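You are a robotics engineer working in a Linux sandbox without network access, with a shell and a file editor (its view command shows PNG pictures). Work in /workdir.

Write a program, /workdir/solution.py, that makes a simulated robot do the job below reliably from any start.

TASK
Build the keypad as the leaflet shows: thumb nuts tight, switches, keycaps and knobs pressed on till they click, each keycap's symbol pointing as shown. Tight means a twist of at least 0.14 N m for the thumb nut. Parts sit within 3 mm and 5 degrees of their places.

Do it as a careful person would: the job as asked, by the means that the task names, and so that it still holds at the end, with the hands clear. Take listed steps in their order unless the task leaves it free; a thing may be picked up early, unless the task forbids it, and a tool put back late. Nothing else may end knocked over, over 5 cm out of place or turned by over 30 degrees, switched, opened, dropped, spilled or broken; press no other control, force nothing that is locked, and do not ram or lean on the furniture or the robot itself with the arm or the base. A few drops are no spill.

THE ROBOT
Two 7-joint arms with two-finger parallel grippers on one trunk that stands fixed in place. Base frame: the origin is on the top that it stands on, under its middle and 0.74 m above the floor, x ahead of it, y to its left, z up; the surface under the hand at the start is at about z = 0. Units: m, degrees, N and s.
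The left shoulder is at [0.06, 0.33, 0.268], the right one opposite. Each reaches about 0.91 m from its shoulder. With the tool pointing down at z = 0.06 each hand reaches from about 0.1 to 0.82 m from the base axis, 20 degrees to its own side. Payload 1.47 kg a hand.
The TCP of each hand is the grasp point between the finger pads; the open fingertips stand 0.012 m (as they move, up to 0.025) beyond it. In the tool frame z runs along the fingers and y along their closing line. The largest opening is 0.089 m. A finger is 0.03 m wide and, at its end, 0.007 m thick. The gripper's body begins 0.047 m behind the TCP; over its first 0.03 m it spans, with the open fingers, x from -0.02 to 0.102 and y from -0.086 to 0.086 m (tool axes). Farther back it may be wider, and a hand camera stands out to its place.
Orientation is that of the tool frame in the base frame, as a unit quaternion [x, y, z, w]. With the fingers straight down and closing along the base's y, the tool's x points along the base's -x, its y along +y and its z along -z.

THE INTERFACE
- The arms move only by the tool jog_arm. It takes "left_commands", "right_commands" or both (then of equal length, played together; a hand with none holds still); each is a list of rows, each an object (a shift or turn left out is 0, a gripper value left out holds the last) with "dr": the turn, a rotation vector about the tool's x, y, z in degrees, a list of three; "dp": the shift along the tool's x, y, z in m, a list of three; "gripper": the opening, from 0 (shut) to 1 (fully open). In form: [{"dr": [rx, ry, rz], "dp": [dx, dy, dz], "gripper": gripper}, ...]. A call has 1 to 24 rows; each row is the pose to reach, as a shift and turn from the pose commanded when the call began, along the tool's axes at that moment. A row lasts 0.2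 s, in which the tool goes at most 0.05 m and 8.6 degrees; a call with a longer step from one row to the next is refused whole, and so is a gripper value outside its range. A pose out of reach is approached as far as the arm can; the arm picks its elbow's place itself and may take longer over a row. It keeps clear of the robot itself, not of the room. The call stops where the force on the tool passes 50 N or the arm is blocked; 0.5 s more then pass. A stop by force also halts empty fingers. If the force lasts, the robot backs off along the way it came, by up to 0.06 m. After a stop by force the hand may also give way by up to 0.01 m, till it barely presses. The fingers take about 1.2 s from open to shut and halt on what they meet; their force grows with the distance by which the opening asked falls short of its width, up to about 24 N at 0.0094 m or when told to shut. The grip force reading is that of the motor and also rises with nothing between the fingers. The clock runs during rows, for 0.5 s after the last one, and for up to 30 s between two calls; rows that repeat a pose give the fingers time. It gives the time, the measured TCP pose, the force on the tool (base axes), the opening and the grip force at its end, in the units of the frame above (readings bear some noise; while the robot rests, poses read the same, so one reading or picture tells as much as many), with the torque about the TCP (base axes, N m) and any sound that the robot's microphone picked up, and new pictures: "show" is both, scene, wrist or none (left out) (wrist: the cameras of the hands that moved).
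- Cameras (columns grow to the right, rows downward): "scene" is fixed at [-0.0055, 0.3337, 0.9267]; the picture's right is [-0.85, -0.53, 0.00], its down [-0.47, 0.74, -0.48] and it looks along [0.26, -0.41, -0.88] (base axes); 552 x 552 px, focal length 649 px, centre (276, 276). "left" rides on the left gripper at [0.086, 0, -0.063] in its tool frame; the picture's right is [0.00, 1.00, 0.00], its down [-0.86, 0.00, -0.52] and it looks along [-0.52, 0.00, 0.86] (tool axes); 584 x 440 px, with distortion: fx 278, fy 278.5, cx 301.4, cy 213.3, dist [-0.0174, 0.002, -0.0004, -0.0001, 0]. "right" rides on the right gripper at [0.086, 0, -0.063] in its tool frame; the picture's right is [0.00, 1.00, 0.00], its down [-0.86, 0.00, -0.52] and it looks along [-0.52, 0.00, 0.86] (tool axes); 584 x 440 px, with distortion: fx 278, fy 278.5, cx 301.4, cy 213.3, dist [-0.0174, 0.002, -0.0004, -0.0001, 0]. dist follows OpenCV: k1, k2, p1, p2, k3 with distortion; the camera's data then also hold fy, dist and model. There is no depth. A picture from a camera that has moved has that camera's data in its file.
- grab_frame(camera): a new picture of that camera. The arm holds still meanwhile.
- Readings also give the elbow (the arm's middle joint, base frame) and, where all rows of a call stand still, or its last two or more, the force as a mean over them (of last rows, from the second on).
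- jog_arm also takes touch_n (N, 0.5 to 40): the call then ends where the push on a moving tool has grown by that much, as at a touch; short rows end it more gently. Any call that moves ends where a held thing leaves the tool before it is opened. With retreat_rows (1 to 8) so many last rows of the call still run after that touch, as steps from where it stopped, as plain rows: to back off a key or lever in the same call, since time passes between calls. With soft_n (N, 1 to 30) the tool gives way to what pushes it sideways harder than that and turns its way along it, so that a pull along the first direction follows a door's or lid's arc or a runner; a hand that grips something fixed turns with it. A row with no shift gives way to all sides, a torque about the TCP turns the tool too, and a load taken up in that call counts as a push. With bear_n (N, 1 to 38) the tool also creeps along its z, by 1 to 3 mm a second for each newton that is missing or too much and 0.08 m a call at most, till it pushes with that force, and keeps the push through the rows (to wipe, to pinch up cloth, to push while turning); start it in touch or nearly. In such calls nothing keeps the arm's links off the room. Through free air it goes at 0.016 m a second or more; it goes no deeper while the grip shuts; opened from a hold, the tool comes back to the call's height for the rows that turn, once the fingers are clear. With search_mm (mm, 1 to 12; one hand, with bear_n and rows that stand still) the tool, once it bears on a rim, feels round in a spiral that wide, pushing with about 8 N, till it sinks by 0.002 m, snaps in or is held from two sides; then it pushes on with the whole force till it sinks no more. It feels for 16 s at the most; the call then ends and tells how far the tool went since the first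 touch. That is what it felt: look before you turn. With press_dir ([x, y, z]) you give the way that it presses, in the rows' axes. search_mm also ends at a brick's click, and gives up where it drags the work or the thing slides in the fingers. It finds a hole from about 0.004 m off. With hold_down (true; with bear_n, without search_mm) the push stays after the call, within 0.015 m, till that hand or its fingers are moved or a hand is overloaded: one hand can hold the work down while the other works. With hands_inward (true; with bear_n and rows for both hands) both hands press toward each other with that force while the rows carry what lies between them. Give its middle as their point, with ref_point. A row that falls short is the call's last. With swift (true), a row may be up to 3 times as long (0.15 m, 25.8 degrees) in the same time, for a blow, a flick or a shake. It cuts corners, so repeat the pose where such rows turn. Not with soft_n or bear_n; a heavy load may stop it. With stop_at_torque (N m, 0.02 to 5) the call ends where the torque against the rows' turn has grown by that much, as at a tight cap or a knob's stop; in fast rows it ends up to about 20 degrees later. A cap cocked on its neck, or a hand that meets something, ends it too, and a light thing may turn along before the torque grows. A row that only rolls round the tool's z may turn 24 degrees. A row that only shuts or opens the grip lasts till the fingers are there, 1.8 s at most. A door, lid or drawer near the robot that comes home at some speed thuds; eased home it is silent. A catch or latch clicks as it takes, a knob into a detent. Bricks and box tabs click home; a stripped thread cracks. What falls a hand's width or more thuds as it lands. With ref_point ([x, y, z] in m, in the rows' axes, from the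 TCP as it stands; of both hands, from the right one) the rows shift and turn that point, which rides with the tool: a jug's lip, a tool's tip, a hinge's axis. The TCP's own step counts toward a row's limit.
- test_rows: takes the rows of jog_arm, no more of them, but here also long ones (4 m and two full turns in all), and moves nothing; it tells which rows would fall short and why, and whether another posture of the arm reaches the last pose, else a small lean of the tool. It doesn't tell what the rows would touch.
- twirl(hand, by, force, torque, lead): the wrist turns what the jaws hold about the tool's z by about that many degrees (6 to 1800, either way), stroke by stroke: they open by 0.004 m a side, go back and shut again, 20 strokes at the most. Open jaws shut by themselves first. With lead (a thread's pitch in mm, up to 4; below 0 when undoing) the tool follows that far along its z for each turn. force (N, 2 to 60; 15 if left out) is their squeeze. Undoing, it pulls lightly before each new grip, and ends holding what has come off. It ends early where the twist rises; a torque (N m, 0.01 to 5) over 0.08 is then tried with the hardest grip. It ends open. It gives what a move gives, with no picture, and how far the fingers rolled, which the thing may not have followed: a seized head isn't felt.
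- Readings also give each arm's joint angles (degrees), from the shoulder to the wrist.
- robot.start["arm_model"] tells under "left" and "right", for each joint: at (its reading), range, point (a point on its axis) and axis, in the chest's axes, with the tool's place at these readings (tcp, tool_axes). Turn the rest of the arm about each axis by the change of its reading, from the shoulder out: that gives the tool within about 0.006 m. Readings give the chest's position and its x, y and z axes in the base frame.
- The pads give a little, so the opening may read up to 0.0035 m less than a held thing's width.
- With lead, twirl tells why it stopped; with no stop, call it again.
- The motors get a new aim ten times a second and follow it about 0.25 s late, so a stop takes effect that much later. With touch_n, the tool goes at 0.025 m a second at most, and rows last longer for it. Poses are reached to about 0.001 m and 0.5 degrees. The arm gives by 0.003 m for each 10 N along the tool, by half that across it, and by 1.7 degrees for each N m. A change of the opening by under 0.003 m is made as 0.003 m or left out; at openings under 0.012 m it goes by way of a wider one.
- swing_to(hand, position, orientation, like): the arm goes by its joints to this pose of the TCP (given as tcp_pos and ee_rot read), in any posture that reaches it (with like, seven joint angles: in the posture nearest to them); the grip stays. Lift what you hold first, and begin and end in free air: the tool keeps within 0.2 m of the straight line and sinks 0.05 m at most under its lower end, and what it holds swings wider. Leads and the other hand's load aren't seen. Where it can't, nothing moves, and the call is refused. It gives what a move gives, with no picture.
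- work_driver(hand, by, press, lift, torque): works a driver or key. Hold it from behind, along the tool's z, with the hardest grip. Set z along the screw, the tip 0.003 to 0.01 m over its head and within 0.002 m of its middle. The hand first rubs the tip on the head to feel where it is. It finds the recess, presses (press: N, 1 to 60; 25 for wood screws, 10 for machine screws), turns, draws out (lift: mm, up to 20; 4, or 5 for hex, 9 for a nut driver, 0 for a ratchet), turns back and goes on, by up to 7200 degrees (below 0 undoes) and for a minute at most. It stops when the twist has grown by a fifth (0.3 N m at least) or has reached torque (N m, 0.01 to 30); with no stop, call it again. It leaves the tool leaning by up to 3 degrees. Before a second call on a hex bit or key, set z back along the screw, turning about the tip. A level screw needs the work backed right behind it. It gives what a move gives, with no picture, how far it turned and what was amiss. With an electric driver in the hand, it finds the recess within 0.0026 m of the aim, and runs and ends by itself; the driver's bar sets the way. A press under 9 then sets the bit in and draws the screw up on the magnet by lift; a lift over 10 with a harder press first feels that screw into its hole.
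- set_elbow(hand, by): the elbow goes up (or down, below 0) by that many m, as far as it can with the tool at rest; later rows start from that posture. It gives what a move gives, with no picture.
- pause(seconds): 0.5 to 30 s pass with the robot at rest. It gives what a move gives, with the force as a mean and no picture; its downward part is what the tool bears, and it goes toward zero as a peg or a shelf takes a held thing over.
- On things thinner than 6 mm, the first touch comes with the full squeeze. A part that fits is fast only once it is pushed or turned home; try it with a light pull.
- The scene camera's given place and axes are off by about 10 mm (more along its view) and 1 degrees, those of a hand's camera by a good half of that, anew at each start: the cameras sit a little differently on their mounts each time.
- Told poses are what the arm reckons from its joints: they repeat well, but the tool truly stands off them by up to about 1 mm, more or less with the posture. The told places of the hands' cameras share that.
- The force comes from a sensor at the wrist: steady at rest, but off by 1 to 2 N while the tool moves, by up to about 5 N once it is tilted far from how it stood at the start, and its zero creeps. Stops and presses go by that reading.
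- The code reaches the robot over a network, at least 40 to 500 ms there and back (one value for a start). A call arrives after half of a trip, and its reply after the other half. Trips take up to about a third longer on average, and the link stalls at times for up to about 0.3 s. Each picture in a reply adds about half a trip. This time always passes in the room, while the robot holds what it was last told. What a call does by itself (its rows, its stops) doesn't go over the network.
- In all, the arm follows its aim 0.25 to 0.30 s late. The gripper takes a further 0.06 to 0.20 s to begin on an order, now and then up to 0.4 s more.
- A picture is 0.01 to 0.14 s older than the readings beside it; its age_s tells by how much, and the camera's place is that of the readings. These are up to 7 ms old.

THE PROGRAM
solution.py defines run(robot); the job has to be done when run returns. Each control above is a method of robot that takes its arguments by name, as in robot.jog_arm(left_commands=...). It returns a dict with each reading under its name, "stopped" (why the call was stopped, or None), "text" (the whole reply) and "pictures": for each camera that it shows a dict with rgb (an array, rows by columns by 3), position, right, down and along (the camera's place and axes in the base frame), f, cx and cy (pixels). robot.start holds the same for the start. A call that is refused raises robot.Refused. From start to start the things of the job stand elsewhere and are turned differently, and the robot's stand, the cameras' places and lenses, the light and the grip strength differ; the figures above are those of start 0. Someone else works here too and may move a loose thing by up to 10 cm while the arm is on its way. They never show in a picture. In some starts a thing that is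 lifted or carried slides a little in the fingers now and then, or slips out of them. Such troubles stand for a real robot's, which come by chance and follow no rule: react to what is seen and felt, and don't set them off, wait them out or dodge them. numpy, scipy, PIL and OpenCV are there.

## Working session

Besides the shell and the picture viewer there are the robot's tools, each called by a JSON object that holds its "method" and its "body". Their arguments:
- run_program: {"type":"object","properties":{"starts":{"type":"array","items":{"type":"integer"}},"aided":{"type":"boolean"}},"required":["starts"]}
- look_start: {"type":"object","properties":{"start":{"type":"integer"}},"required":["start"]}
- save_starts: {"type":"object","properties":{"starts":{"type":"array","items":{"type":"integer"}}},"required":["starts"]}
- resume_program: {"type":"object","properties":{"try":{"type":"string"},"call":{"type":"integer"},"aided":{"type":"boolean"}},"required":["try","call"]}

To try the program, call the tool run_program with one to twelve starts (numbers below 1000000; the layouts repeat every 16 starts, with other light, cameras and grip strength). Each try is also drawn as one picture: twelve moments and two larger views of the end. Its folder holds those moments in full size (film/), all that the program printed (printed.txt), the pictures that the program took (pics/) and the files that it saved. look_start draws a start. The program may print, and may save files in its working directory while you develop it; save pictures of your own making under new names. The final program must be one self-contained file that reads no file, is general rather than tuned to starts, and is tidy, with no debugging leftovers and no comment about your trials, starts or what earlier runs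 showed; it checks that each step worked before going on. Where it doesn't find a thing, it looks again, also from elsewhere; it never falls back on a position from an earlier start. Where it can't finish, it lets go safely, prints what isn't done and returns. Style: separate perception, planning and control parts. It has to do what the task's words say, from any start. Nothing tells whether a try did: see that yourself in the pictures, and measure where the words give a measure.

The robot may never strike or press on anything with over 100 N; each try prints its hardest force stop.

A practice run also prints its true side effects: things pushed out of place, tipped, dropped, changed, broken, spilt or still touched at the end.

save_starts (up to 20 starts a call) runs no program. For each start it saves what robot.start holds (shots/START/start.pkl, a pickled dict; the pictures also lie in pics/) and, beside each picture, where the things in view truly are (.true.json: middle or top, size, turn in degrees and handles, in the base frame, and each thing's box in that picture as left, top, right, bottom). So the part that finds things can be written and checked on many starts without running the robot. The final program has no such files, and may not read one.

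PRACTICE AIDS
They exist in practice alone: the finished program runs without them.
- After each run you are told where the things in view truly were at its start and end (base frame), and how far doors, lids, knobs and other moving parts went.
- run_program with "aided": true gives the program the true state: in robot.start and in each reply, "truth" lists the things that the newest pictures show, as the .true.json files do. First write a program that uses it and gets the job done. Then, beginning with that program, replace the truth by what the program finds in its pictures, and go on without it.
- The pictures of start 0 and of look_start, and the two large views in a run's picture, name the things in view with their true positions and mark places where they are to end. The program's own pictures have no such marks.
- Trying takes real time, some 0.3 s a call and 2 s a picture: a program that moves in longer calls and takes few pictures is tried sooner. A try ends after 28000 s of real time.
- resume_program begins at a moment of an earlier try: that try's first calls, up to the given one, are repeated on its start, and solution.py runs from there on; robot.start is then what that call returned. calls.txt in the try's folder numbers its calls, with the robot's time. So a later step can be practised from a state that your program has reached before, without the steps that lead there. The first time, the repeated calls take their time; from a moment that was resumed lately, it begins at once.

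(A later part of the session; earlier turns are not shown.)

```bash
cd /workdir; cat src/f_control.py; cat src/d_room.py
```

```text
# ==========================================================================
# Control: moving, feeling and looking with one arm
# ==========================================================================

CALL_ROWS = 24
CREEPING_PACE = 0.07
NUT_PITCH = 0.8


def legs(path):
    return [path[first:first + CALL_ROWS] for first in range(0, len(path), CALL_ROWS)]


class Setback(Exception):
    """A step didn't go as planned; the robot looks the table over and tries again."""


@dataclass
class Load:
    """A part in the fingers: its pose in the tool's frame, and how the camera saw it there."""
    part: Part
    width: float
    held: np.ndarray
    seen: np.ndarray


class Arm:
    """One arm. It keeps track of the commanded pose, from which the robot counts its rows."""

    def __init__(self, robot, hand):
        self.robot, self.hand, self.lens = robot, hand, Lens()
        self.load = None
        self.trim = np.zeros(3)  # The offset at which its last parts found their way in.
        self.rest(robot.start)

    def rest(self, reply):
        """Takes in a reply after which the commanded pose is the measured one."""
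        self.reply = reply
        self.aim, self.aim_samples = self.pose, 3

    def reading(self, name):
        return self.reply[f"{self.hand}_{name}"]

    def reports(self, words):
        return words in self.reply["text"]

    @property
    def pose(self):
        return make_pose(Rotation.from_quat(self.reading("ee_rot")).as_matrix(),
                         self.reading("tcp_pos"))

    @property
    def opening(self):
        return self.reading("grip_width")

    @property
    def outline(self):
        """Points all over the hand and what it holds, in the tool's frame."""
        points = hand_points(round(self.opening, 3))
        if self.load is None:
            return points
        corners = transform(self.load.held, self.load.part.shape.corners)
        return np.vstack([points, corners.repeat(2, 0)])

    def rows(self, path, opening=None):
        """Rows for a path; their turns run on past half a turn without a jump."""
        grip = {} if opening is None else {"gripper": float(np.clip(opening / FULL_OPENING, 0, 1))}
        rows, last = [], np.zeros(3)
        for step in (invert(self.aim) @ pose for pose in path):
            vector = rotation_vector(step)
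            options = vector + np.outer((0, -360, 360), unit(vector))
            last = options[np.argmin(np.linalg.norm(options - last, axis=1))]
            rows.append(dict(dp=step[:3, 3].tolist(), dr=last.tolist(), **grip))
        return {f"{self.hand}_commands": rows}

    def reaches(self, *paths):
        """Whether the arm can follow these paths, one after the other."""
        picks = [path[i] for path in paths for i in np.unique(
            np.linspace(len(path) - 1, 0, CALL_ROWS // len(paths)).round().astype(int))]
        if min(stretch(self.hand, pose) for pose in picks) < LEAST_STRETCH:
            return False
        try:
            return "every row is in reach" in self.robot.test_rows(**self.rows(picks))["text"]
        except self.robot.Refused:
            return False

    def jog(self, leg, opening=None, **options):
        """Plays one call's worth of poses; tells whether they ran to their end."""
        self.reply = self.robot.jog_arm(**self.rows(leg, opening), **options)
        done = not (self.reply["stopped"] or self.reports("out of reach"))
        if done:
            self.aim = leg[-1]
        elif self.reports("lies on the row's line"):
            line = unit((leg[-1] - [self.aim, *leg][-2])[:3, 3])
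            nearest = min(leg, key=lambda pose: separation(pose, self.pose))
            self.aim = shift(*line * (line @ (self.pose - nearest)[:3, 3])) @ nearest
        else:
            self.rest(self.reply)
        if self.load and (self.reports("left the tool") or self.opening < 0.5 * self.load.width):
            kind, self.load = self.load.part.kind, None
            raise Setback(f"the {NAMES[kind]} slipped out of the fingers")
        return done

    def arrive(self):
        """Lets a lagging arm catch up, and makes up for what it is off; tells whether it got there."""
        target = self.aim
        for _ in range(3):
            error = invert(self.aim) @ self.pose
            if np.linalg.norm(error[:3, 3]) < 2.5 * MM:
                self.aim_samples = min(self.aim_samples + 1, 8)
                error = np.r_[error[:3, 3], np.radians(rotation_vector(error))]
                self.aim = self.aim @ small_pose(error / self.aim_samples)
                return True
            self.jog([self.aim] * 4)
            self.rest(self.reply)
            if separation(self.aim, target) > 0.015 or not self.jog(straight_path(self.aim, target)):
                break
        return False

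    def follow(self, path):
        """Runs along a path through free air; tells whether its end was reached."""
        return all(self.jog(leg) and self.arrive() for leg in legs(path))

    def move(self, target):
        if not self.follow(straight_path(self.aim, target)):
            raise Setback("the arm was stopped on a short move")

    def rise(self, height=HOVER):
        self.follow(straight_path(self.aim, shift(z=height) @ self.aim))

    def back_off(self, length=HOVER):
        self.follow(straight_path(self.aim, backed_off(self.aim, length)))

    def creep(self, targets, force):
        """Goes slowly through poses; tells whether a touch of that force ended it."""
        stops = [self.aim, *targets]
        path = [pose for start, end in zip(stops, stops[1:])
                for pose in straight_path(start, end, CREEPING_PACE)]
        return not all(self.jog(leg, touch_n=force) for leg in legs(path))

    def route(self, end, obstacles):
        """The safest way to a pose that the arm can follow, or None."""
        ways = routes(self.hand, self.aim, end, self.outline, obstacles)[:4]
        return next(filter(self.reaches, ways), None)

    def fly(self, ends, obstacles):
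        """Goes through free air to the first of the poses that is in reach; gives it, or None."""
        for end in ends:
            way = self.route(end, obstacles)
            if way and self.follow(way):
                return end
            if way and self.reply["stopped"]:
                raise Setback("the arm was stopped on its way")
        return None

    @property
    def twisted(self):
        """Whether the elbow has wandered so far aside that the joints may run out."""
        joints = self.reading("joint angles")
        return abs(joints[2]) > 60 or abs(joints[4]) > 40

    def swing(self, end):
        """Goes by the joints to an upright pose high in the air, with the elbow straight up."""
        side = 1 if self.hand == "left" else -1
        like = [-side * bearing(self.hand, end)[0], -30, 0, 145, 0, 65,
                side * (wrist_angle(self.hand, end) - 180)]
        try:
            self.rest(self.robot.swing_to(
                hand=self.hand, position=end[:3, 3].tolist(), like=[float(angle) for angle in like],
                orientation=Rotation.from_matrix(end[:3, :3]).as_quat().tolist()))
        except self.robot.Refused as refusal:
            raise Setback("the arm can't swing clear") from refusal

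    def grip(self, opening):
        self.jog([self.aim], opening)

    def release(self, slack=0.008):
        self.load = None
        self.grip(self.opening + slack)

    def press(self, force):
        """Pushes down in small steps, up to a force or a click; tells whether it clicked.

        Under load the arm bends away from its shoulder, so each step leads a little toward it.
        """
        idle, clicked = np.array(self.reading("wrist_force")), False
        inward = unit(SHOULDERS[self.hand] - self.aim[:2, 3])
        for _ in range(14):
            push = self.reading("wrist_force") - idle
            depth = np.clip(0.3 * (force + 2 - push[2]), 1, 2.5)
            step = np.r_[0.4 * depth * inward + 0.15 * push[:2], -depth] * MM
            stopped = push[2] > force or not self.jog([shift(*step) @ self.aim] * 3)
            clicked = self.reports("snap")
            if clicked or stopped:
                break
        self.jog([make_pose(self.aim[:3, :3], self.pose[:3, 3])] * 2)
        self.rest(self.reply)
        return clicked

    def twirl(self, degrees, torque):
        """Screws down what lies between the fingers; tells whether the torque was reached."""
        self.load = None
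        self.rest(self.robot.twirl(hand=self.hand, by=float(degrees), torque=torque, lead=NUT_PITCH))
        return self.reports("rose to the torque")

    def look(self):
        picture = self.robot.grab_frame(camera=self.hand)["pictures"][self.hand]
        return View(picture, self.lens, self.pose, self.opening)


# ==========================================================================
# Perception: what lies where
# ==========================================================================

@dataclass(eq=False)
class Part:
    """A doubtful part has been handled or has turned up in a new place, and may have toppled."""
    kind: str
    pose: np.ndarray
    doubtful: bool = False

    @property
    def name(self):
        return NAMES[self.kind]

    @property
    def shape(self):
        return SHAPES[self.kind]

    @property
    def corners(self):
        return transform(self.pose, self.shape.corners)

    @property
    def middle(self):
        return self.pose @ self.shape.middle

    @property
    def toppled(self):
        return self.pose[2, 2] < np.cos(np.radians(45 if self.kind in LARGE else 20))

    @property
    def blockers(self):
        return [(solid, self.pose) for solid in self.shape.solids]

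    def look_closer(self, views, blockers):
        """Fits the part afresh in one close view or two; tells whether the last one shows it."""
        if self.kind in LARGE:
            level = tilt_of(self.pose) < 0.01
            pose, rise = settle(self.pose) if level else (self.pose, 3)
            poses = [refine(self.shape, pose, views, play(5, rise, 3 * (not level), 5),
                            (10, 8, 6, 4, 3, 2, 1.5, 1.5), blockers)] * len(views)
        elif len(views) == 1 and tilt_of(self.pose) < 3 and not self.toppled:
            poses = [fit_upright(self.kind, self.pose, views, 8, blockers)[1]]
        else:
            freedom = play(3, 0.05, 0, 8 * (self.kind not in ROUND or self.toppled))
            poses = [refine(self.shape, search(self.shape, self.pose, [view], grid(2, 0.5), 1.0,
                                               blockers)[0][1], [view], freedom, (2, 1.5, 1.5), blockers)
                     for view in views]
        marks = [support(self.shape, pose, [view], blockers) for pose, view in zip(poses, views)]
        seen = marks[-1] > max(0.36, 0.6 * marks[0])
        if seen:
            self.pose = make_pose(poses[0][:3, :3], np.mean([pose[:3, 3] for pose in poses], 0))
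        return seen

    def look_round(self, views, blockers):
        """Finds how a small part lies, from views on several sides; tells whether they show it."""
        quality, self.pose = fit_tumbled(self.kind, self.middle[:3, 3], views, 8, blockers)
        if tilt_of(self.pose) < 3 and not self.toppled:
            level = flat_pose(*self.pose[:3, 3], yaw_of(self.pose))
            quality, self.pose = fit_upright(self.kind, level, views, 1, blockers)
        self.doubtful = False
        return quality > 0.42 and colour_share(self, views, blockers) > 0.4


def colour_share(part, views, blockers=()):
    """How much of a part's body shows its colour in the views, leaving glare out."""
    spread = np.linspace(-0.35, 0.35, 6)
    top = part.shape.solids[0].high[0, 2] if part.kind in LARGE else part.shape.size[2]
    points = transform(part.pose, np.array(list(itertools.product(spread, spread, (0.3, 0.7))))
                       * (*part.shape.size[:2], top))
    values = []
    for view in views:
        pixels = view.project(points[view.sees(points, blockers)])
        pixels = pixels[sample(view.rgb, pixels).max(-1, initial=0) < 245]
        values += list(likeness(sample(tint_picture(view), pixels), part.kind) > 0.1)
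    return np.mean(values) if values else 1.0


def see_in_hand(part, held, view, resting):
    """Fits a held part near a pose in the tool's frame: (support, pose in that frame)."""
    if part.kind in WIDE:
        freedom, reaches = play(5, 3, 5, 5), (8, 6, 4, 3, 2, 1.5, 1.5)
    else:
        yaw = 3 * (part.kind not in ROUND)
        freedom = play(2, 0, 0, yaw) if resting else play(0.03, 2, 1, yaw)
        reaches = (4, 3, 2, 1.5, 1.5)
    pose = refine(part.shape, view.tool @ held, [view], freedom, reaches)
    return support(part.shape, pose, [view]), invert(view.tool) @ pose


def calibrate(views):
    """Finds each camera's mount and colour cast from its views of the fingers and large parts."""
    for own in views.values():
        calibrate_on_fingers(own)
        own[0].lens.grey = find_grey(own)
    parts, every = [], sum(views.values(), [])
    for kind in ("board", "plate", "case", "weight"):
        quality, pose = find_large(kind, every, [b for part in parts for b in part.blockers])
        if quality > 0.5:
            parts.append(Part(kind, pose))
    for own in views.values():
        calibrate_on_parts(own, [(part.shape, part.pose) for part in parts])


class Room:
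    """What is known of the table: the keypad so far, the loose parts and the clutter."""

    def __init__(self):
        self.case, self.keypad, self.fitted = None, case_shape(), []
        self.loose, self.on_site = [], None
        self.clutter = np.zeros(MAP_SIZE, np.float32)
        self.failed_grasps, self.mirages = [], []

    def next_site(self, kind):
        return next((site for site in SITES if site.kind == kind and site not in self.fitted), None)

    def missing(self, kind):
        """How many parts of a kind are neither fitted nor known to lie anywhere."""
        known = self.fitted + self.loose + [part for part in (self.case, self.on_site) if part]
        return COUNTS[kind] - sum(thing.kind == kind for thing in known)

    def believable(self, kind, pose):
        """False for a place where close looks have twice found no such part."""
        return sum(kind == sought and gap(pose, place) < 0.008 for sought, place in self.mirages) < 2

    def take_in(self, site):
        self.fitted.append(site)
        self.on_site = None
        self.keypad.add(SHAPES[site.kind], site.seat)

    def take_away(self, part):
        """Notes that a part is lifted; if it was propped up, the prop is still there."""
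        if part in self.loose:
            self.loose.remove(part)
        prop = transform(part.pose, part.shape.solids[0].low)[:, 2].max()
        if part.kind in LARGE and prop > 5 * MM:
            area = cv2.fillConvexPoly(np.zeros(MAP_SIZE, np.float32),
                                      footprint(part.shape, part.pose), float(prop))
            self.clutter = np.maximum(self.clutter, cv2.dilate(area, disc(0.03)))

    def blockers(self, but=None):
        keypad = [] if self.case is None or but is self.case else self.keypad.solids
        others = [part for part in self.loose + [self.on_site] if part and part is not but]
        return ([(solid, self.case.pose) for solid in keypad]
                + [blocker for part in others for blocker in part.blockers])

    def blockers_near(self, part):
        middle, reach = part.middle[:3, 3], np.linalg.norm(part.shape.size) / 2 + 0.04
        return [(solid, pose) for solid, pose in self.blockers(part)
                if solid.depth(transform(invert(pose), middle)) > -reach]

    def lying_on(self, part):
        """The loose parts that cover a part, wholly or partly."""
        def cells(body):
            mask = np.zeros(MAP_SIZE, np.uint8)
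            return cv2.fillConvexPoly(mask, footprint(body.shape, body.pose), 1) > 0

        def height(body, points):
            if body.kind in SMALL:
                return body.middle[2, 3]
            origin, normal = body.pose[:3, 3], body.pose[:3, 2]
            return origin[2] - (points.mean(0) - origin[:2]) @ normal[:2] / normal[2]

        mine, covers = cells(part), []
        for other in self.loose:
            shared = MAP_POINTS[mine & cells(other)]
            if other is not part and len(shared) > 25 and (height(other, shared)
                                                           > height(part, shared) + 2 * MM):
                covers.append(other)
        return covers

    def track_keypad(self, views, guess=None, blockers=()):
        """Fits the keypad afresh near where it was; tells whether the views show it."""
        guess = self.case.pose if guess is None else guess
        pose = refine(self.keypad, guess, views, play(5, 1, 0, 2), (8, 6, 4, 3, 2, 1.5, 1.5),
                      blockers, flat_pose(*guess[:2, 3], 0, yaw_of(guess)))
        seen = support(self.keypad, pose, views, blockers) > 0.36
        if seen:
            self.case.pose = pose
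        return seen

    def find_keypad(self, views):
        """Finds the keypad again, wherever it has been moved, by the part that lies on top."""
        if self.track_keypad(best_views(views, self.keypad, self.case.pose, 5)):
            return True
        top = next((site.kind for site in (PLATE_SITE, BOARD_SITE) if site in self.fitted), "case")
        pose = find_large(top, views)[1]
        if pose is None:
            return False
        pose = flat_pose(*pose[:2, 3], 0, yaw_of(pose))
        return self.track_keypad(best_views(views, self.keypad, pose, 5), stripe_side(pose, views))

    def inspect(self, site, views):
        """The part that stands in or on a site, if the views show one."""
        shape, seat, others = SHAPES[site.kind], self.case.pose @ site.seat, []
        if site.kind in LARGE:
            pose = refine(shape, seat, views, play(3, 5, 3, 3), (6, 5, 4, 3, 2, 1.5, 1.5))
        else:
            others = [blocker for other in self.fitted if other != site
                      for blocker in Part(other.kind, self.case.pose @ other.seat).blockers]
            rises = np.outer(np.arange(-1, site.rim - site.z + 1, 0.5), (0, 0, MM))
            pose = refine(shape, search(shape, seat, views, rises, 1.0, others)[0][1], views,
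                          play(0.5, 2, 0, 3 * (site.kind not in ROUND)), (2, 1.5, 1.5), others)
        part = Part(site.kind, pose)
        coloured = site.kind in ROUND or colour_share(part, views, others) > 0.25
        sunk = pose[2, 3] < seat[2, 3] - 2.5 * MM
        return part if coloured and not sunk and support(shape, pose, views, others) > 0.35 else None

    def add_large(self, kinds, views):
        for kind in filter(self.missing, kinds):
            quality, pose = find_large(kind, views, self.blockers(),
                                       functools.partial(self.believable, kind))
            if quality > 0.5 and kind == "case":
                self.case = Part(kind, stripe_side(pose, views))
            elif quality > 0.5:
                self.loose.append(Part(kind, pose))

    def read(self, views, site):
        """Takes stock of the table from views all over it, while work goes on at a site."""
        known, self.loose, self.on_site = self.loose, [], None
        if self.fitted:
            self.find_keypad(views)
        else:
            self.case = None
            self.add_large(("board", "plate", "case"), views)
        if self.case and site:
            near = best_views(views, SHAPES[site.kind], self.case.pose @ site.seat, 4)
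            self.on_site = self.inspect(site, near)
        self.add_large(("board", "plate") if self.fitted else ("weight",), views)
        for kind, pose in find_small(views, self.blockers()):
            if self.missing(kind) and self.believable(kind, pose):
                same = [part for part in known if part.kind == kind and not part.doubtful
                        and not part.toppled and gap(part.pose, pose) < 3 * MM]
                self.loose.append(Part(kind, pose, doubtful=bool(known) and not same))
        self.map_clutter(views)

    def map_clutter(self, views):
        self.clutter = np.float32(find_clutter(views, self.blockers()))

    def suspects(self, kind, views):
        """Where a small part may lie toppled, or on top of the keypad; the likeliest first."""
        parts = self.loose + [Part(site.kind, self.case.pose @ site.seat) for site in self.fitted]
        free = np.ones(MAP_SIZE, bool)
        for part in parts + [self.on_site]:
            if part and part.kind in SMALL:
                free &= np.linalg.norm(MAP_POINTS - part.middle[:2, 3], axis=-1) > 0.011
        for middle, radius in ROBOT_FEET:
            free &= np.linalg.norm(MAP_POINTS - middle, axis=-1) > radius
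        keypad = cv2.fillConvexPoly(np.zeros(MAP_SIZE, np.uint8),
                                    footprint(self.case.shape, self.case.pose), 1) > 0
        levels = [(0.008, free & ~keypad & (self.clutter < 0.05)), (0.035, free & keypad),
                  (0.048, keypad)]
        found = []
        for quality, pose in find_fallen(kind, views, self.blockers(), levels):
            part = Part(kind, pose, doubtful=True)
            quality *= colour_share(part, best_views(views, part.shape, pose, 4))
            if quality > 0.2 and self.believable(kind, part.middle):
                found.append((quality, part))
        return [part for _, part in sorted(found, key=by_score, reverse=True)]

    def has_room_for(self, part):
        """Whether a small part is missing, and no other one is known to be where it lies."""
        others = [Part(site.kind, self.case.pose @ site.seat) for site in self.fitted]
        return self.missing(part.kind) > 0 and all(
            np.linalg.norm((part.middle - other.middle)[:3, 3]) > 0.011
            for other in others + self.loose + [self.on_site] if other and other.kind in SMALL)
```

```bash
cd /workdir; cat src/e_planning.py
```

```text
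# ==========================================================================
# Planning: what lies where, and how a hand can get at it
# ==========================================================================

LEAST_STRETCH = 0.13  # Folded tighter than this, an arm swings its elbow down to the table.
FINGERS_DOWN = make_pose(np.diag([-1.0, 1.0, -1.0]))
ROW_SHIFT, ROW_TURN = 0.045, 7.8
HALF_FINGER = 0.015
HOVER = 0.055
FLIP_PITCHES = range(-64, 0, 8)


@dataclass(eq=False)
class Grasp:
    """A way to take a part; purpose is "fit", "move" or "flip"."""
    hand: str
    tool: np.ndarray
    width: float
    opening: float
    purpose: str
    cost: float
    spin: float = 0.0


class Obstacles:
    """Height maps of all that a hand has to keep clear of."""

    def __init__(self, room, but=None):
        known = np.zeros(MAP_SIZE, np.float32)
        for solid, pose in room.blockers(but):
            inside = cv2.fillConvexPoly(np.zeros(MAP_SIZE, np.uint8), footprint(solid, pose), 1) > 0
            top = transform(pose, solid.high)
            normal = pose[:3, 2]
            if normal[2] > 0.8:
                heights = top[0, 2] - (MAP_POINTS[inside] - top[0, :2]) @ normal[:2] / normal[2]
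            else:
                heights = transform(pose, solid.corners)[:, 2].max()
            known[inside] = np.maximum(known[inside], heights)
        for middle, radius in ROBOT_FEET:
            distance = np.linalg.norm(MAP_POINTS - middle, axis=-1)
            known[distance < radius] = 0.012
            known[distance < radius - 0.018] = 0.4
        self.maps = np.dstack([known, cv2.dilate(known, disc(0.003)), cv2.dilate(known, disc(0.009)),
                               np.float32(room.clutter)])
        self.clearance = CELL * cv2.distanceTransform(
            np.uint8((known == 0) & (room.clutter == 0)), cv2.DIST_L2, 5)

    def risk(self, points):
        """0 where the points are clear of everything, 10 and more where they hit a known thing."""
        cells = np.clip(to_cells(points), 0, np.array(MAP_SIZE[::-1]) - 1)
        heights = sample(self.maps, cells, cv2.INTER_NEAREST)
        depths = np.where(heights > 0, heights - points[..., 2:], 0).reshape(-1, 4)
        hit, graze, close, unsure = np.clip(depths.max(0), 0, None)
        return (10 * (hit > 0) + 6 * (graze > 0) + 20 * np.mean(depths[:, 1] > 0) + 1.2 * (close > 0)
                + 4 * np.tanh(unsure / 0.012) + 20 * np.mean(depths[:, 3] > 0))

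    def hand_risk(self, tool, opening):
        return self.risk(transform(tool, hand_points(round(opening, 3))))


def tool_pose(position, yaw, pitch=0.0):
    """The tool with its fingers down. At yaw 0 they close along y and the camera is at -x;
    a pitch above 0 lowers the camera's side."""
    return flat_pose(*position, yaw) @ turn("y", -pitch) @ FINGERS_DOWN


def backed_off(tool, distance=HOVER):
    return tool @ shift(z=-distance)


def heading(tool):
    return np.degrees(np.arctan2(-tool[0, 1], tool[1, 1]))


def bearing(hand, pose):
    """The direction and distance of a pose from a hand's shoulder."""
    x, y = pose[:2, 3] - SHOULDERS[hand]
    return np.degrees(np.arctan2(y, x)), np.hypot(x, y)


def wrist_angle(hand, tool):
    return (heading(tool) - bearing(hand, tool)[0]) % 360


def stretch(hand, tool):
    """How far the wrist joint is from the shoulder, with the elbow straight up."""
    flange = (tool @ shift(z=-0.247))[:3, 3] - (*SHOULDERS[hand], SHOULDER_HEIGHT)
    outward = unit(flange * (1, 1, 0))
    return np.linalg.norm(flange - 0.076 * unit(outward - outward @ tool[:3, 2] * tool[:3, 2]))


def strain(hand, tool):
    """0 for a pose in the middle of an arm's range, growing toward its limits."""
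    distance, span = bearing(hand, tool)[1], stretch(hand, tool)
    forearm = bearing(hand, tool @ shift(z=-0.27))[1]
    outward = np.degrees(np.arcsin(np.clip((distance - forearm) / 0.27, -1, 1)))
    own_foot = min(bearing(hand, tool @ shift(y=side))[1] for side in (0.02, -0.02))
    other_foot = bearing(HANDS[hand == "left"], tool)[1]
    return (20 * (span < LEAST_STRETCH + 0.004) + max(0.16 - span, 0) * 50
            + max(span - 0.38, 0) * 5 + max(span - 0.59, 0) * 150
            + max(0.118 - own_foot, 0) * 250 + max(0.25 - other_foot, 0) * 60
            + max(0.16 - other_foot, 0) * 250
            + max(outward - 10 - 90 * max(distance - 0.3, 0), 0) * 0.3
            + max(abs(wrist_angle(hand, tool) - 175) - 150, 0) * 0.12)


def straight_path(start, end, pace=1.0):
    motion = invert(start) @ end
    vector = np.r_[motion[:3, 3], np.radians(rotation_vector(motion))]
    count = int(np.ceil(max(np.linalg.norm(vector[:3]) / ROW_SHIFT,
                            np.degrees(np.linalg.norm(vector[3:])) / ROW_TURN, 1e-6) / pace))
    return [start @ small_pose(vector * i / count) for i in range(1, count + 1)]


def arc_path(hand, start, end):
    """A way round the shoulder on which the wrist stays within its range."""
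    def coordinates(pose):
        lean = rotation_vector(turn("z", -heading(pose)) @ pose @ FINGERS_DOWN)
        return np.r_[bearing(hand, pose), pose[2, 3], wrist_angle(hand, pose), lean]

    def pose_at(direction, distance, z, wrist, *lean):
        angle = np.radians(direction)
        x, y = SHOULDERS[hand] + distance * np.array([np.cos(angle), np.sin(angle)])
        return (flat_pose(x, y, z, direction + wrist)
                @ small_pose(np.r_[0, 0, 0, np.radians(lean)]) @ FINGERS_DOWN)

    first, last = coordinates(start), coordinates(end)
    change = last - first
    length = np.linalg.norm([np.radians(change[0]) * max(first[1], last[1]), *change[1:3]])
    angle = np.linalg.norm([change[0] + change[3], *change[4:]])
    count = int(np.ceil(max(length / ROW_SHIFT, angle / ROW_TURN, abs(change[3]) / 12, 1e-6)))
    return [pose_at(*(first + change * i / count)) for i in range(1, count + 1)]


def open_air(hand, tool, z):
    """An upright pose with about the same wrist angle, away from the robot and the far side."""
    side = 1 if hand == "right" else -1
    direction = side * np.clip(side * bearing(hand, tool)[0], 30, 60)
    x, y = SHOULDERS[hand] + 0.33 * turn("z", direction)[:2, 0]
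    return tool_pose((x, y, z), direction + np.clip(wrist_angle(hand, tool), 30, 330))


def routes(hand, start, end, points, obstacles):
    """Ways through free air for a hand whose outline is the points, the safest first."""
    def raised(pose, floor):
        return shift(z=max(floor - transform(pose, points)[:, 2].min(), 0)) @ pose

    if gap(start, end) < 3 * MM and np.linalg.norm(rotation_vector(invert(start) @ end)) < 3:
        return [straight_path(start, end)]
    ways = []
    for floor, detour in itertools.product((0.05, 0.09, 0.15), (False, True)):
        stops = [start, raised(start, floor), raised(end, floor), end]
        if detour:
            stops[2:2] = [open_air(hand, stop, stop[2, 3]) for stop in stops[1:3]]
        path = [pose for a, b in zip(stops, stops[1:]) if not np.allclose(a, b, atol=1e-4)
                for pose in arc_path(hand, a, b)] or [end]
        flight = [pose for pose in path if min(gap(pose, start), gap(pose, end)) > 0.004] or [end]
        cost = max(obstacles.risk(transform(pose, points[::2]) - (0, 0, 0.008))
                   + max(strain(hand, pose) - 3, 0) for pose in flight)
        ways.append((cost + 8 * floor + 0.7 * detour, path))
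    return [path for _, path in sorted(ways, key=by_score)]


def level_frame(part):
    """A level frame under a small part's middle; if it lies on its side, its top faces -x."""
    up = part.pose[:3, 2]
    on_side = abs(up[2]) < np.cos(np.radians(20))
    yaw = np.degrees(np.arctan2(-up[1], -up[0])) if on_side else yaw_of(part.pose)
    return flat_pose(*part.middle[:2, 3], part.corners[:, 2].min(), yaw), on_side


def pinch(frame, x, y, tip, yaw, pitch, width, middle=0.0, aside=0.0):
    """The tool round the point (x, y, middle) of a frame, its lowest corner at the height tip."""
    sine, cosine = np.sin(np.radians(pitch)), np.cos(np.radians(pitch))
    depth = (middle - tip - HALF_FINGER * abs(sine) + aside * sine) / cosine
    return frame @ tool_pose((x, y, middle), yaw, pitch) @ shift(-aside, 0, depth - tip_reach(width))


def holds(part):
    """The ways to close the fingers on a part, as (tool, width, purpose, cost)."""
    pitches = (12, -12, 24, -24, 34, -36, -48)
    if part.kind in LARGE:
        for x, y, tip, yaw, width, cost, fits in LARGE_HOLDS[part.kind]:
            for pitch in (0,) + pitches:
                low = tip if pitch == 0 or part.kind != "weight" else 1.5
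                tool = pinch(part.pose, x * MM, y * MM, low * MM, yaw, pitch, width * MM,
                             (low + 5) * MM)
                purpose = "fit" if fits and pitch == 0 and tilt_of(part.pose) < 25 else "move"
                yield tool, width * MM, purpose, cost + abs(pitch) / 30
        return
    frame, on_side = level_frame(part)
    middle = part.middle[2, 3] - frame[2, 3]
    level = tilt_of(part.pose) < 3
    for yaw in range(0, 360, 30):
        square = yaw % 90 == 0 or (part.kind in ROUND and not on_side)
        width = np.ptp(transform(invert(frame @ turn("z", yaw)), part.corners)[:, 1])
        if square and part.toppled and (yaw == 0 or not on_side):
            for pitch in (10, 0):
                tool = pinch(frame, 0, 0, 1.2 * MM, yaw, pitch, width, middle, -8 * MM)
                yield tool, width, "flip", 1 - pitch / 10
        if square and level and not part.toppled:
            tip, neck = SMALL_HOLDS.get(part.kind, SMALL_HOLDS["cap"])
            for aside in (0, 5, -5):
                tool = pinch(frame, 0, 0, tip * MM, yaw, 0, neck * MM, middle, aside * MM)
                yield tool, neck * MM, "fit", abs(aside) * 0.3
        for pitch, aside, short in (
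                [(0, 0, 0)] + [(pitch, np.sign(pitch) * 8, 0) for pitch in pitches]
                + [(pitch, side * 8, side * short) for pitch, side in ((0, 1), (0, -1), (34, 1), (-48, -1))
                   for short in (1, 3.5, 6) if short < 6 or part.kind not in ROUND]):
            x, y = -short * MM * turn("z", yaw)[:2, 0]
            tool = pinch(frame, x, y, 1.3 * MM, yaw, pitch, width, middle, aside * MM)
            yield tool, width, "move", abs(pitch) / 30 + abs(short) / 3 + 5 * (not square)


def fitting_cost(hand, tool, width, room, obstacles):
    """How awkward a tool pose at the keypad is; the camera should look along the keypad."""
    local = invert(room.case.pose) @ tool
    camera = transform(local, CAMERA_MOUNT[:3, 3])
    return (strain(hand, tool) + obstacles.hand_risk(tool, width + 0.007)
            + 2.5 * abs(np.sin(np.radians(heading(local)))) + 4 * max(abs(camera[0]) - 0.08, 0))


def spins(part, tool):
    """The turns about its own axis with which a part is right at its site."""
    if part.kind in ROUND:
        return [yaw - heading(invert(part.pose) @ tool) for yaw in range(0, 360, 90)]
    return {"weight": (0, 180), "switch": (0, 90, 180, 270)}.get(part.kind, (0,))


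def grasps(part, site, room, obstacles, busy_hand=None):
    """The grasps for a part, the best first; without a site, only those that move it aside."""
    found = []
    for tool, width, purpose, cost in holds(part):
        risk, opening = min(
            (obstacles.hand_risk(tool, opening) + extra, opening) for opening, extra in
            ((min(width + 0.014, FULL_OPENING), 0), (min(width + 0.008, FULL_OPENING), 0.5)))
        cost += risk + sum(3 for failed in room.failed_grasps if gap(failed, tool) < 0.012
                           and np.linalg.norm(rotation_vector(invert(failed) @ tool)) < 8)
        for hand in HANDS:
            grasp = Grasp(hand, tool, width, opening, purpose,
                          cost + strain(hand, tool) + 0.4 * (hand != busy_hand))
            if purpose == "fit" and site is not None:
                for spin in spins(part, tool):
                    goal = room.case.pose @ site.release @ turn("z", spin) @ invert(part.pose) @ tool
                    extra = (fitting_cost(hand, goal, width, room, obstacles)
                             + abs(wrist_angle(hand, goal) - wrist_angle(hand, tool)) / 600)
                    found.append(replace(grasp, cost=grasp.cost + extra, spin=spin))
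            found.append(grasp if purpose == "flip" else
                         replace(grasp, purpose="move", cost=grasp.cost + 4.5))
    return sorted(found, key=lambda grasp: grasp.cost)


def carried_along(tool, old, new):
    """A tool pose that follows a part's middle from an old pose to a new one, and keeps its lean."""
    return (shift(*new[:3, 3]) @ turn("z", yaw_of(new @ invert(old))) @ shift(*-old[:3, 3]) @ tool)


def lookouts(grasp, part, obstacles):
    """Poses over a grasp from which the camera sees the part as steeply as it can."""
    above = backed_off(grasp.tool)
    for ahead in (0.07, 0.045, 0.02) if part.kind in SMALL else ():
        pose = shift(*ahead * turn("z", heading(above))[:3, 0]) @ above
        _, down, along = transform(invert(pose @ CAMERA_MOUNT), part.middle[:3, 3])
        if (abs(down) < 0.55 * along and strain(grasp.hand, pose) < strain(grasp.hand, above) + 1.5
                and obstacles.hand_risk(shift(z=-0.01) @ pose, grasp.opening) < 0.5):
            yield pose
    yield above


def tucked_in(size):
    """Poses of a flat block, from its place on a pocket's rim, that bring it in corner first.

    The corner dips in well inside the walls and is run against them; then the block levels out.
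    """
    corner = shift(*size[:2] / 2)
    for outward, z, roll, pitch in ((-2, 2, 7, 5), (-2, -1.8, 7, 5), (1.5, -1.8, 7, 5),
                                    (1.3, -2, 0, 5), (1.3, -2, 0, 0), (1.3, -6, 0, 0)):
        yield (corner @ shift(outward * MM, outward * MM, z * MM) @ turn("y", pitch)
               @ turn("x", -roll) @ invert(corner))


def feeling(kind, heights):
    """Offsets at which to try a part in its site: mm along the tool's x and y, degrees about z.

    Each lies next to the one at which the part has sunk most, by the heights noted so far.
    """
    if kind in WIDE:
        spots = [(x, y, yaw) for x in (0, -1, 1) for y in (0, 0.6, -0.6, 1.2, -1.2)
                 for yaw in (0, 0.4, -0.4) if y or not yaw]
    else:
        spots = [(0.6 * i + 0.3 * j, 0.52 * j, 0) for i in range(-3, 4) for j in range(-3, 4)]
    best = (0, 0, 0)
    for _ in range(19):
        spot = min(spots, key=lambda spot: math.dist(spot, best) + 0.4 * math.hypot(*spot))
        spots.remove(spot)
        yield spot
        best = min(heights, key=lambda spot: heights[spot] + 0.4 * math.hypot(*spot))


def viewpoints(hand, middle, obstacles):
    """Tool poses from which a hand's camera sees a small part from three sides: (cost, poses)."""
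    def options(direction):
        for aside, height in itertools.product((0, 30, -30, 60, -60), (0.06, 0.1, 0.15)):
            eye = flat_pose(*middle[:3, 3], direction) @ shift(-0.03 - height / 2, 0, height)
            tool = eye @ turn("z", aside) @ tool_pose((CAMERA_MOUNT[0, 3], 0, 0), 0)
            yield (strain(hand, tool) + obstacles.hand_risk(shift(z=-0.01) @ tool, FULL_OPENING)
                   + 15 * height + abs(wrist_angle(hand, tool) - 180) / 200), tool

    stops = [min(options(bearing(hand, middle)[0] + side), key=by_score)
             for side in (60, 180, 300)]
    return sum(cost for cost, _ in stops), [tool for _, tool in stops]


def workable(case, room):
    """Whether a hand can work, and turn right round, at both ends of a case that stands there."""
    ends = [case @ shift(x * MM, y * MM) for x, y in STUDS]
    for end in ends:
        ring = transform(end, lift_ring(circle(110), 0))
        if sample(room.clutter, to_cells(ring)).max() > 0.09 or any(
                np.linalg.norm(end[:2, 3] - foot) < 0.12 + radius for foot, radius in ROBOT_FEET):
            return False
    return any(all(0.21 < bearing(hand, end)[1] < 0.66 for end in ends) for hand in HANDS)


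def resting_pose(load, yaw, flip):
    """How a held part stands when it first meets the table, with its middle over the origin."""
    part = load.part
    if flip:
        pose = max((tool_pose((0, 0, 0), yaw, pitch) @ load.held for pitch in FLIP_PITCHES),
                   key=lambda pose: pose[2, 2])
    elif part.kind in LARGE:
        pose = turn("z", yaw)
    else:
        pose = turn("z", yaw) @ invert(level_frame(part)[0]) @ part.pose
    body = np.vstack([part.shape.corners, transform(invert(load.held), hand_points(load.width))])
    return shift(*-(pose @ part.shape.middle)[:2, 3], -transform(pose, body)[:, 2].min()) @ pose


def resting_places(load, hand, tool, room, flip=False):
    """Tool poses that set a held part down on free table, the best first."""
    part, obstacles, places = load.part, Obstacles(room, load.part), []
    spots = MAP_POINTS[::8, ::8].reshape(-1, 2)
    distances = np.linalg.norm(spots - SHOULDERS[hand], axis=1)
    spots = spots[(distances > 0.24) & (distances < 0.58) & (spots[:, 0] > 0.17)
                  & (np.abs(spots[:, 1]) < 0.3)]
    patch = np.array(list(itertools.product(*(
        np.linspace(-side / 2, side / 2, int(side / 0.008) + 2) for side in part.shape.size[:2]))))
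    for yaw in range(0, 360, 15):
        pose, options = resting_pose(load, yaw, flip), []
        covered = spots[:, None] + patch @ turn("z", -yaw_of(pose))[:2, :2]
        free = sample(obstacles.clearance, to_cells(covered)).min(1)
        costs = (10 * (free < 0.004) - 3 * np.minimum(free / 0.035, 1)
                 + 2 * np.linalg.norm(spots - tool[:2, 3], axis=1))
        for i in np.argsort(costs)[:150 if part.kind == "case" or flip else 12]:
            goal = shift(*spots[i]) @ pose @ invert(load.held)
            wrist = wrist_angle(hand, goal)
            if not (flip and abs(wrist % 180 - 90) > 20
                    or part.kind == "case" and not workable(goal @ load.held, room)):
                options.append((costs[i] + strain(hand, goal) + abs(wrist - wrist_angle(hand, tool)) / 300
                                + obstacles.hand_risk(goal, load.width + 0.012), goal))
        if options:
            cost, goal = min(options, key=by_score)
            site = room.next_site(part.kind)
            if site is not None and not flip and not part.toppled:
                cost += grasps(Part(part.kind, goal @ load.held), site, room, obstacles)[0].cost
            places.append((cost, goal))
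    return [goal for _, goal in sorted(places, key=by_score)]
```

```bash
cd /workdir; cat src/d_detection.py
```

```text
# ==========================================================================
# Perception: finding the parts on the table
# ==========================================================================

CELL = 0.0015
MAP_X, MAP_Y = np.arange(-0.12, 0.62, CELL), np.arange(-0.55, 0.55, CELL)
MAP_POINTS = np.stack(np.meshgrid(MAP_X, MAP_Y), -1)
MAP_SIZE = MAP_POINTS.shape[:2]


def to_cells(points):
    return (points[..., :2] - MAP_POINTS[0, 0]) / CELL


def to_tints(rgb):
    logs = np.log(np.float32(rgb) + 3)
    return np.stack([logs[..., 0] - logs[..., 1], logs[..., 2] - logs[..., 1], logs.mean(-1)], -1)


def likeness(tints, name):
    """From 0 to 1, how much the tints are like the colour of that name."""
    tint = np.float32(TINTS[name])
    vivid = np.hypot(*tint[:2])
    spread = np.float32([0.08 + 0.12 * vivid, 0.08 + 0.14 * vivid, min(0.17 + vivid, 0.5)])
    offset = tints - tint
    if vivid < 0.1:
        offset[..., 2] *= np.where(offset[..., 2] * tint[2] > 0, 0.3, 1)
    return np.exp(-0.5 * np.sum((offset / spread) ** 2, -1))


def find_grey(views):
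    """The mat's tint in one camera: the commonest nearly neutral colour ahead of the robot."""
    points = np.array(list(itertools.product(np.arange(0.1, 0.42, 0.008),
                                             np.arange(-0.3, 0.3, 0.008), [0])))
    tints = np.vstack([to_tints(sample(view.rgb, view.project(points[view.sees(points)])))
                       for view in views])
    grey = np.zeros(3)
    for radius in (0.25, 0.18, 0.12, 0.08, 0.08):
        grey = np.median(tints[np.linalg.norm(tints[:, :2] - grey[:2], axis=1) < radius], 0)
    return grey


def tint_picture(view):
    """A picture's tints against the mat, with its exposure levelled by the bare table."""
    if view.tints is None:
        tints = to_tints(cv2.GaussianBlur(np.float32(view.rgb), (0, 0), 0.8)) - np.float32(view.lens.grey)
        few = tints[::6, ::6][view.clear_pixels()[::6, ::6] > 0]
        table = np.maximum(*(likeness(few * (1, 1, 0.25), name) for name in ("mat", "wood"))) > 0.5
        tints[..., 2] -= np.median(few[table, 2]) if table.sum() > 300 else 0
        view.tints = tints
    return view.tints


def fuse(views, z, blockers, measure):
    """Lays the views on the map at a height; gives the mean of a measure and where it is known.

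    The measure takes a view and the pixel of each cell, and returns a stack of maps.
    """
    points = np.dstack([MAP_POINTS[::4, ::4], np.full(MAP_POINTS[::4, ::4].shape[:2], z)])
    coarse = np.float32(to_cells(MAP_POINTS) / 4)
    total, mean = np.zeros(MAP_SIZE, np.float32), 0
    for view in views:
        steepness = (view.eye[2] - z) / np.linalg.norm(points - view.eye, axis=-1)
        layers = np.dstack([view.project(points), np.where(steepness > 0.5, steepness ** 3, 0)])
        layers = cv2.remap(np.float32(layers), coarse, None, cv2.INTER_LINEAR, None,
                           cv2.BORDER_REPLICATE)
        pixels = np.ascontiguousarray(layers[..., :2])
        weight = layers[..., 2] * cv2.remap(view.clear_pixels(blockers), pixels, None,
                                            cv2.INTER_NEAREST)
        mean, total = mean + weight[..., None] * measure(view, pixels), total + weight
    return mean / (total[..., None] + 0.05), total > 0


def colour_measure(*names):
    def measure(view, pixels):
        tints = tint_picture(view)[::2, ::2]
        return np.dstack([cv2.remap(likeness(tints, name), pixels / 2, None, cv2.INTER_LINEAR)
                          for name in names])
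    return measure


def edge_measure(view, pixels):
    flat = cv2.remap(view.lifted, pixels, None, cv2.INTER_LINEAR)
    return direction_field(*gradients(flat, 0.5), 2 * View.EDGE_FLOOR)


def kernel_offsets(reach):
    count = int(reach / CELL) + 1
    return np.stack(np.mgrid[-count:count + 1, -count:count + 1][::-1], -1) * CELL


def correlate(image, kernel):
    return cv2.filter2D(np.ascontiguousarray(image), -1, kernel, borderType=cv2.BORDER_CONSTANT)


def patch_score(colour_map, size, yaw):
    """How well the colour fills a rectangle at each cell, and stays out of its border."""
    offsets = kernel_offsets(np.hypot(*size[:2]) / 2 + 0.012) @ turn("z", yaw)[:2, :2]
    outside = np.max(np.abs(offsets) - np.array(size[:2]) / 2, -1)
    inner, border = outside < -1.5 * MM, (outside > 3 * MM) & (outside < 9 * MM)
    return correlate(colour_map, inner / inner.sum() - 1.2 * border / border.sum())


def rim_score(edge_map, radius, yaw):
    """How well edges run round each cell in a circle (yaw None) or a square."""
    offsets = kernel_offsets(1.5 * radius + 0.003)
    angle, distance = np.arctan2(offsets[..., 1], offsets[..., 0]), np.linalg.norm(offsets, axis=-1)
    normal = angle if yaw is None else angle - wrap(angle - np.radians(yaw), np.pi / 2)
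    near = np.exp(-0.5 * ((distance * np.cos(angle - normal) - radius) / MM) ** 2)
    halves = []
    for start in np.radians(range(0, 360, 90)) + np.radians(yaw or 0):
        half = near * (np.cos(angle - start) > 0)
        halves.append(correlate(edge_map[..., 0], half * np.cos(2 * normal) / half.sum())
                      + correlate(edge_map[..., 1], half * np.sin(2 * normal) / half.sum()))
    return np.min(halves, 0)


def peaks(scores, spacing, count, least):
    """The highest, well parted cells of a stack of maps, as (score, x, y, index of the map)."""
    best, found = np.max(scores, 0), []
    while len(found) < count and best.max() > least:
        row, column = np.unravel_index(best.argmax(), best.shape)
        index = np.argmax([score[row, column] for score in scores])
        found.append((best[row, column], MAP_X[column], MAP_Y[row], index))
        cv2.circle(best, (int(column), int(row)), int(spacing / CELL), 0, -1)
    return found


def best_views(views, shape, pose, count):
    """The views that show the most of a shape, and the largest."""
    corners = transform(pose, shape.corners[::3])
    merits = [view.sees(corners).mean() ** 2 / np.linalg.norm(view.eye - pose[:3, 3]) ** 2
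              for view in views]
    return [views[i] for i in np.argsort(merits)[::-1][:count] if merits[i] > 0.15 * max(merits)]


def silhouette(view, name):
    """A view that shows nothing but where one colour lies."""
    mask = 255 * np.minimum(3 * likeness(tint_picture(view), name), 1)
    return View(dict(view.picture, rgb=mask[..., None].repeat(3, 2)), view.lens, view.tool,
                view.opening)


def stripe_side(pose, views):
    """The case's pose, turned so that the orange stripe is on its front."""
    def redness(side):
        points = transform(side, np.array(list(itertools.product(
            np.arange(-60, 61, 8), [-31], np.arange(3, 18, 1.0)))) * MM)
        values = []
        for view in views:
            if transform(invert(side), view.eye)[1] < -0.06 and view.sees(points).mean() > 0.5:
                tints = sample(tint_picture(view), view.project(points)).reshape(-1, 15, 3)
                values.append(np.median(tints[..., 0], 0).max() - TINTS["case"][0])
        return max(values, default=0.3)
    return max((pose, pose @ turn("z", 180)), key=redness)


def find_large(kind, views, blockers=(), believable=lambda pose: True):
    """The best match for a large part, lying flat or not, as (support, pose)."""
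    shape, fits, yaws = SHAPES[kind], [(0.0, None)], np.arange(0, 180, 5)
    slab = Shape(4)
    slab.body(rectangle(*shape.size[:2] / 2 / MM), 0, 2, foot=0, sides=0)
    colour_map = fuse(views, 0.014, blockers, colour_measure(kind))[0][..., 0]
    scores = [patch_score(colour_map, shape.size, yaw) for yaw in yaws]
    for _, x, y, index in peaks(scores, max(0.4 * shape.size[0], 0.05), 7, 0.1):
        flat = flat_pose(x, y, 0, yaws[index])
        near = best_views(views, shape, flat, 6)
        nearby = [search(shape, flat @ turn("z", yaw), near, grid(12, 2), 1.5, blockers)[0]
                  for yaw in range(-9, 10, 3)]
        guesses = [(pose, play(z=0.3), 0.08) for pose in (flat, max(nearby, key=by_score)[1])]
        if kind != "case":
            raised = refine(slab, flat @ shift(z=0.012), [silhouette(view, kind) for view in near],
                            play(z=20, tilt=20), (14, 12, 10, 8, 6, 4, 3), blockers)
            raised = raised @ shift(z=0.002 - shape.solids[0].high[0, 2])
            guesses += [(flat_pose(*raised[:3, 3], yaw_of(raised)), play(z=5), 0.05),
                        (raised, play(z=5, tilt=5), 0)]
        for (pose, freedom, bonus), flip in itertools.product(guesses, (0, 180)):
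            pose = refine(shape, pose @ turn("z", flip), near, freedom, (6, 5, 4, 3, 2, 1.5, 1.5),
                          blockers)
            if transform(pose, shape.corners)[:, 2].min() > -4 * MM and believable(pose @ shape.middle):
                fits.append((support(shape, pose, near, blockers) * (1 + bonus), pose))
        if max(fit[0] for fit in fits) > 0.65:
            break
    return max(fits, key=by_score)


def settle(pose):
    """A level part's pose, and its play in height: hardly any if it lies on the table."""
    return (shift(z=-pose[2, 3]) @ pose, 0.05) if abs(pose[2, 3]) < 2.5 * MM else (pose, 1.0)


def read_symbol(kind, pose, views, blockers=()):
    """The four ways that a keycap may face as (how well its symbol matches, pose), best first."""
    steps, moves = np.arange(-5.5, 5.6, 0.5), grid(1.5, 0.5)
    face = np.array(list(itertools.product(steps, steps)))
    ink = np.tanh([cv2.pointPolygonTest(np.float32(SYMBOLS[kind]), point, True) * 2 for point in face])
    ink *= -1 if kind in DARK_SYMBOLS else 1
    points, matches = transform(pose, lift_ring(face, CAP_HEIGHT)), np.zeros((4, len(moves)))
    for view in views:
        seen = view.sees(points, blockers)
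        if seen.mean() > 0.6:
            light = sample(view.lifted, view.project(points[seen] + moves[:, None])).mean(-1)
            inks = [np.rot90(ink.reshape(len(steps), -1), turns).ravel()[seen] for turns in range(4)]
            matches += np.corrcoef(inks, light + 1e-3 * ink[seen])[:4, 4:] / len(views)
    return sorted(((match.max(), shift(*moves[match.argmax()]) @ pose @ turn("z", 90 * turns))
                   for turns, match in enumerate(matches)), key=by_score, reverse=True)


def fit_upright(kind, guess, views, reach, blockers=()):
    """Fits a small part that stands upright within reach (mm) of a guess: (support, pose)."""
    shape = SHAPES["cap" if kind in CAP_COLOURS else kind]
    guess, rise = settle(guess)
    freedom = play(5, rise, 0, 0 if kind in ROUND else 20)
    guesses = [search(shape, guess @ turn("z", yaw), views, grid(reach, 1), 1.0, blockers)[0]
               for yaw in ([0] if kind in ROUND else range(-45, 45, 15))]
    pose = refine(shape, max(guesses, key=by_score)[1], views, freedom,
                  (2, 1.5, 1.5), blockers)
    if kind in CAP_COLOURS:
        pose = refine(SHAPES[kind], read_symbol(kind, pose, views, blockers)[0][1], views, freedom,
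                      (2, 1.5, 1.5), blockers)
    return support(SHAPES[kind], pose, views, blockers), pose


def rim_scores(edge_map):
    """For each kind of small part, its rim's score maps and the yaws that they stand for."""
    yaws = range(0, 90, 15)
    caps = [rim_score(edge_map, 0.008, yaw) for yaw in yaws], yaws
    return {"nut": ([rim_score(edge_map, 0.0106, None)], [0]),
            "knob": ([rim_score(edge_map, 0.0097, None)], [0]),
            "switch": ([rim_score(edge_map, 0.007, yaw) for yaw in yaws], yaws),
            **{colour: caps for colour in CAP_COLOURS}}


def find_small(views, blockers):
    """The small parts that stand upright on the table, as (kind, pose)."""
    colours = fuse(views, 0.010, blockers, colour_measure(*SMALL))[0]
    rims = rim_scores(fuse(views, 0.0115, blockers, edge_measure)[0])
    fits = []
    for layer, kind in enumerate(SMALL):
        colour = np.sqrt(cv2.GaussianBlur(colours[..., layer], (0, 0), 2.5))
        scores, yaws = rims[kind]
        for score, x, y, index in peaks([rim * colour for rim in scores], 0.012,
                                        2 + 2 * COUNTS[kind], 0.06):
            guess = flat_pose(x, y, 0, yaws[index])
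            near = best_views(views, SHAPES[kind], guess, 4)
            quality, pose = fit_upright(kind, guess, near, 2, blockers)
            if quality > 0.42:
                fits.append((quality ** 2 * np.sqrt(score), kind, pose))
    found = []
    for _, kind, pose in sorted(fits, key=by_score, reverse=True):
        room = sum(other == kind for other, _ in found) < COUNTS[kind]
        if room and all(gap(pose, other) > 0.013 for _, other in found):
            found.append((kind, pose))
    return found


def fit_tumbled(kind, middle, views, reach, blockers=()):
    """Fits a small part that lies any way up with its middle near a point: (support, pose).

    Under a low point lies the table, so that each way of resting has its own height.
    """
    shape = SHAPES["cap" if kind in CAP_COLOURS else kind]
    on_table, guesses = middle[2] < 0.015, []
    for tilt in RESTING_TILTS.get(kind, RESTING_TILTS["cap"]):
        level, rest = tilt in (0, 180), turn("x", tilt) @ invert(shape.middle)
        z = -transform(rest, shape.corners)[:, 2].min() if on_table else middle[2]
        moves = grid(reach, reach / 4, 0) if on_table else grid(reach, reach / 3, reach)
        ways = [way for yaw in range(0, 360 if not level else 1 if kind in ROUND else 90, 15)
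                for way in search(shape, flat_pose(*middle[:2], z, yaw) @ rest, views, moves, 1.5,
                                  blockers)]
        guesses += sorted(ways, key=by_score, reverse=True)[:4]
    fits = []
    for _, guess in guesses:
        for freedom in (play(5, 0.1, 0.5, 15), play(5, 3, 10, 15)):
            pose = refine(shape, guess, views, freedom, (4, 3, 2, 1.5, 1.5), blockers)
            fits.append((support(shape, pose, views, blockers) - 0.2 * freedom[3], pose))
    return max(fits, key=by_score)


def find_fallen(kind, views, blockers, levels):
    """Fits (support, pose) of a small part in any way of lying, at the likeliest places.

    The levels pair heights with masks of where to search there.
    """
    places = []
    for z, mask in levels:
        colour = fuse(views, z, blockers if z < 0.015 else (), colour_measure(kind))[0][..., 0]
        score = patch_score(colour, (0.015, 0.015), 0) * mask
        places += [np.array([x, y, z]) for _, x, y, _ in peaks([score], 0.015, 4, 0.08)]
    return [fit_tumbled(kind, place, best_views(views, SHAPES[kind], shift(*place), 4), 6, blockers)
            for place in places]


def table_measure(view, pixels):
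    """Where a view shows the mat or bare wood, and where the mat alone."""
    tints, wood = tint_picture(view), np.float32(TINTS["wood"][:2])
    woodiness = np.clip(tints[..., :2] @ wood / (wood @ wood), 0, 1.15)
    table = ((np.linalg.norm(tints[..., :2] - woodiness[..., None] * wood, axis=-1) < 0.12)
             & (tints[..., 2] > -0.6) & (tints[..., 2] < 0.25 + 0.5 * woodiness))
    printed = cv2.morphologyEx(tints[..., 2], cv2.MORPH_BLACKHAT, np.ones((9, 9))) > 0.18
    table &= (cv2.dilate(np.uint8(printed), np.ones((13, 13))) == 0) | (woodiness > 0.6)
    return cv2.remap(np.float32(np.dstack([table, table & (woodiness < 0.25)])), pixels, None,
                     cv2.INTER_LINEAR)


def disc(diameter):
    return cv2.getStructuringElement(cv2.MORPH_ELLIPSE, (int(diameter / CELL) | 1,) * 2)


def footprint(solid, pose):
    return cv2.convexHull(np.int32(np.round(to_cells(transform(pose, solid.corners)))))


def find_clutter(views, blockers):
    """A map of how high unknown things may stand: no steeper than a heap on what they cover."""
    shares = fuse(views, 0, blockers, table_measure)[0]
    mat = cv2.morphologyEx(np.uint8(shares[..., 1] > 0.5), cv2.MORPH_OPEN, disc(0.012))
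    on_mat = cv2.morphologyEx(mat, cv2.MORPH_CLOSE, disc(0.04)) > 0
    covered = np.zeros(MAP_SIZE, np.uint8)
    for solid, pose in blockers:
        cv2.fillConvexPoly(covered, footprint(solid, pose), 1)
    bare = (np.where(on_mat, shares[..., 1], shares[..., 0]) > 0.55) | cv2.dilate(covered, disc(0.025))
    bare = cv2.morphologyEx(bare, cv2.MORPH_CLOSE, disc(0.008))
    bare = cv2.morphologyEx(bare, cv2.MORPH_OPEN, disc(0.02))
    _, labels, sizes, _ = cv2.connectedComponentsWithStats(bare)
    clutter = np.uint8(labels != 1 + sizes[1:, cv2.CC_STAT_AREA].argmax())
    depth = cv2.distanceTransform(clutter, cv2.DIST_L2, 5) * CELL
    return clutter * np.minimum(0.008 + 1.8 * depth, 0.25)
```

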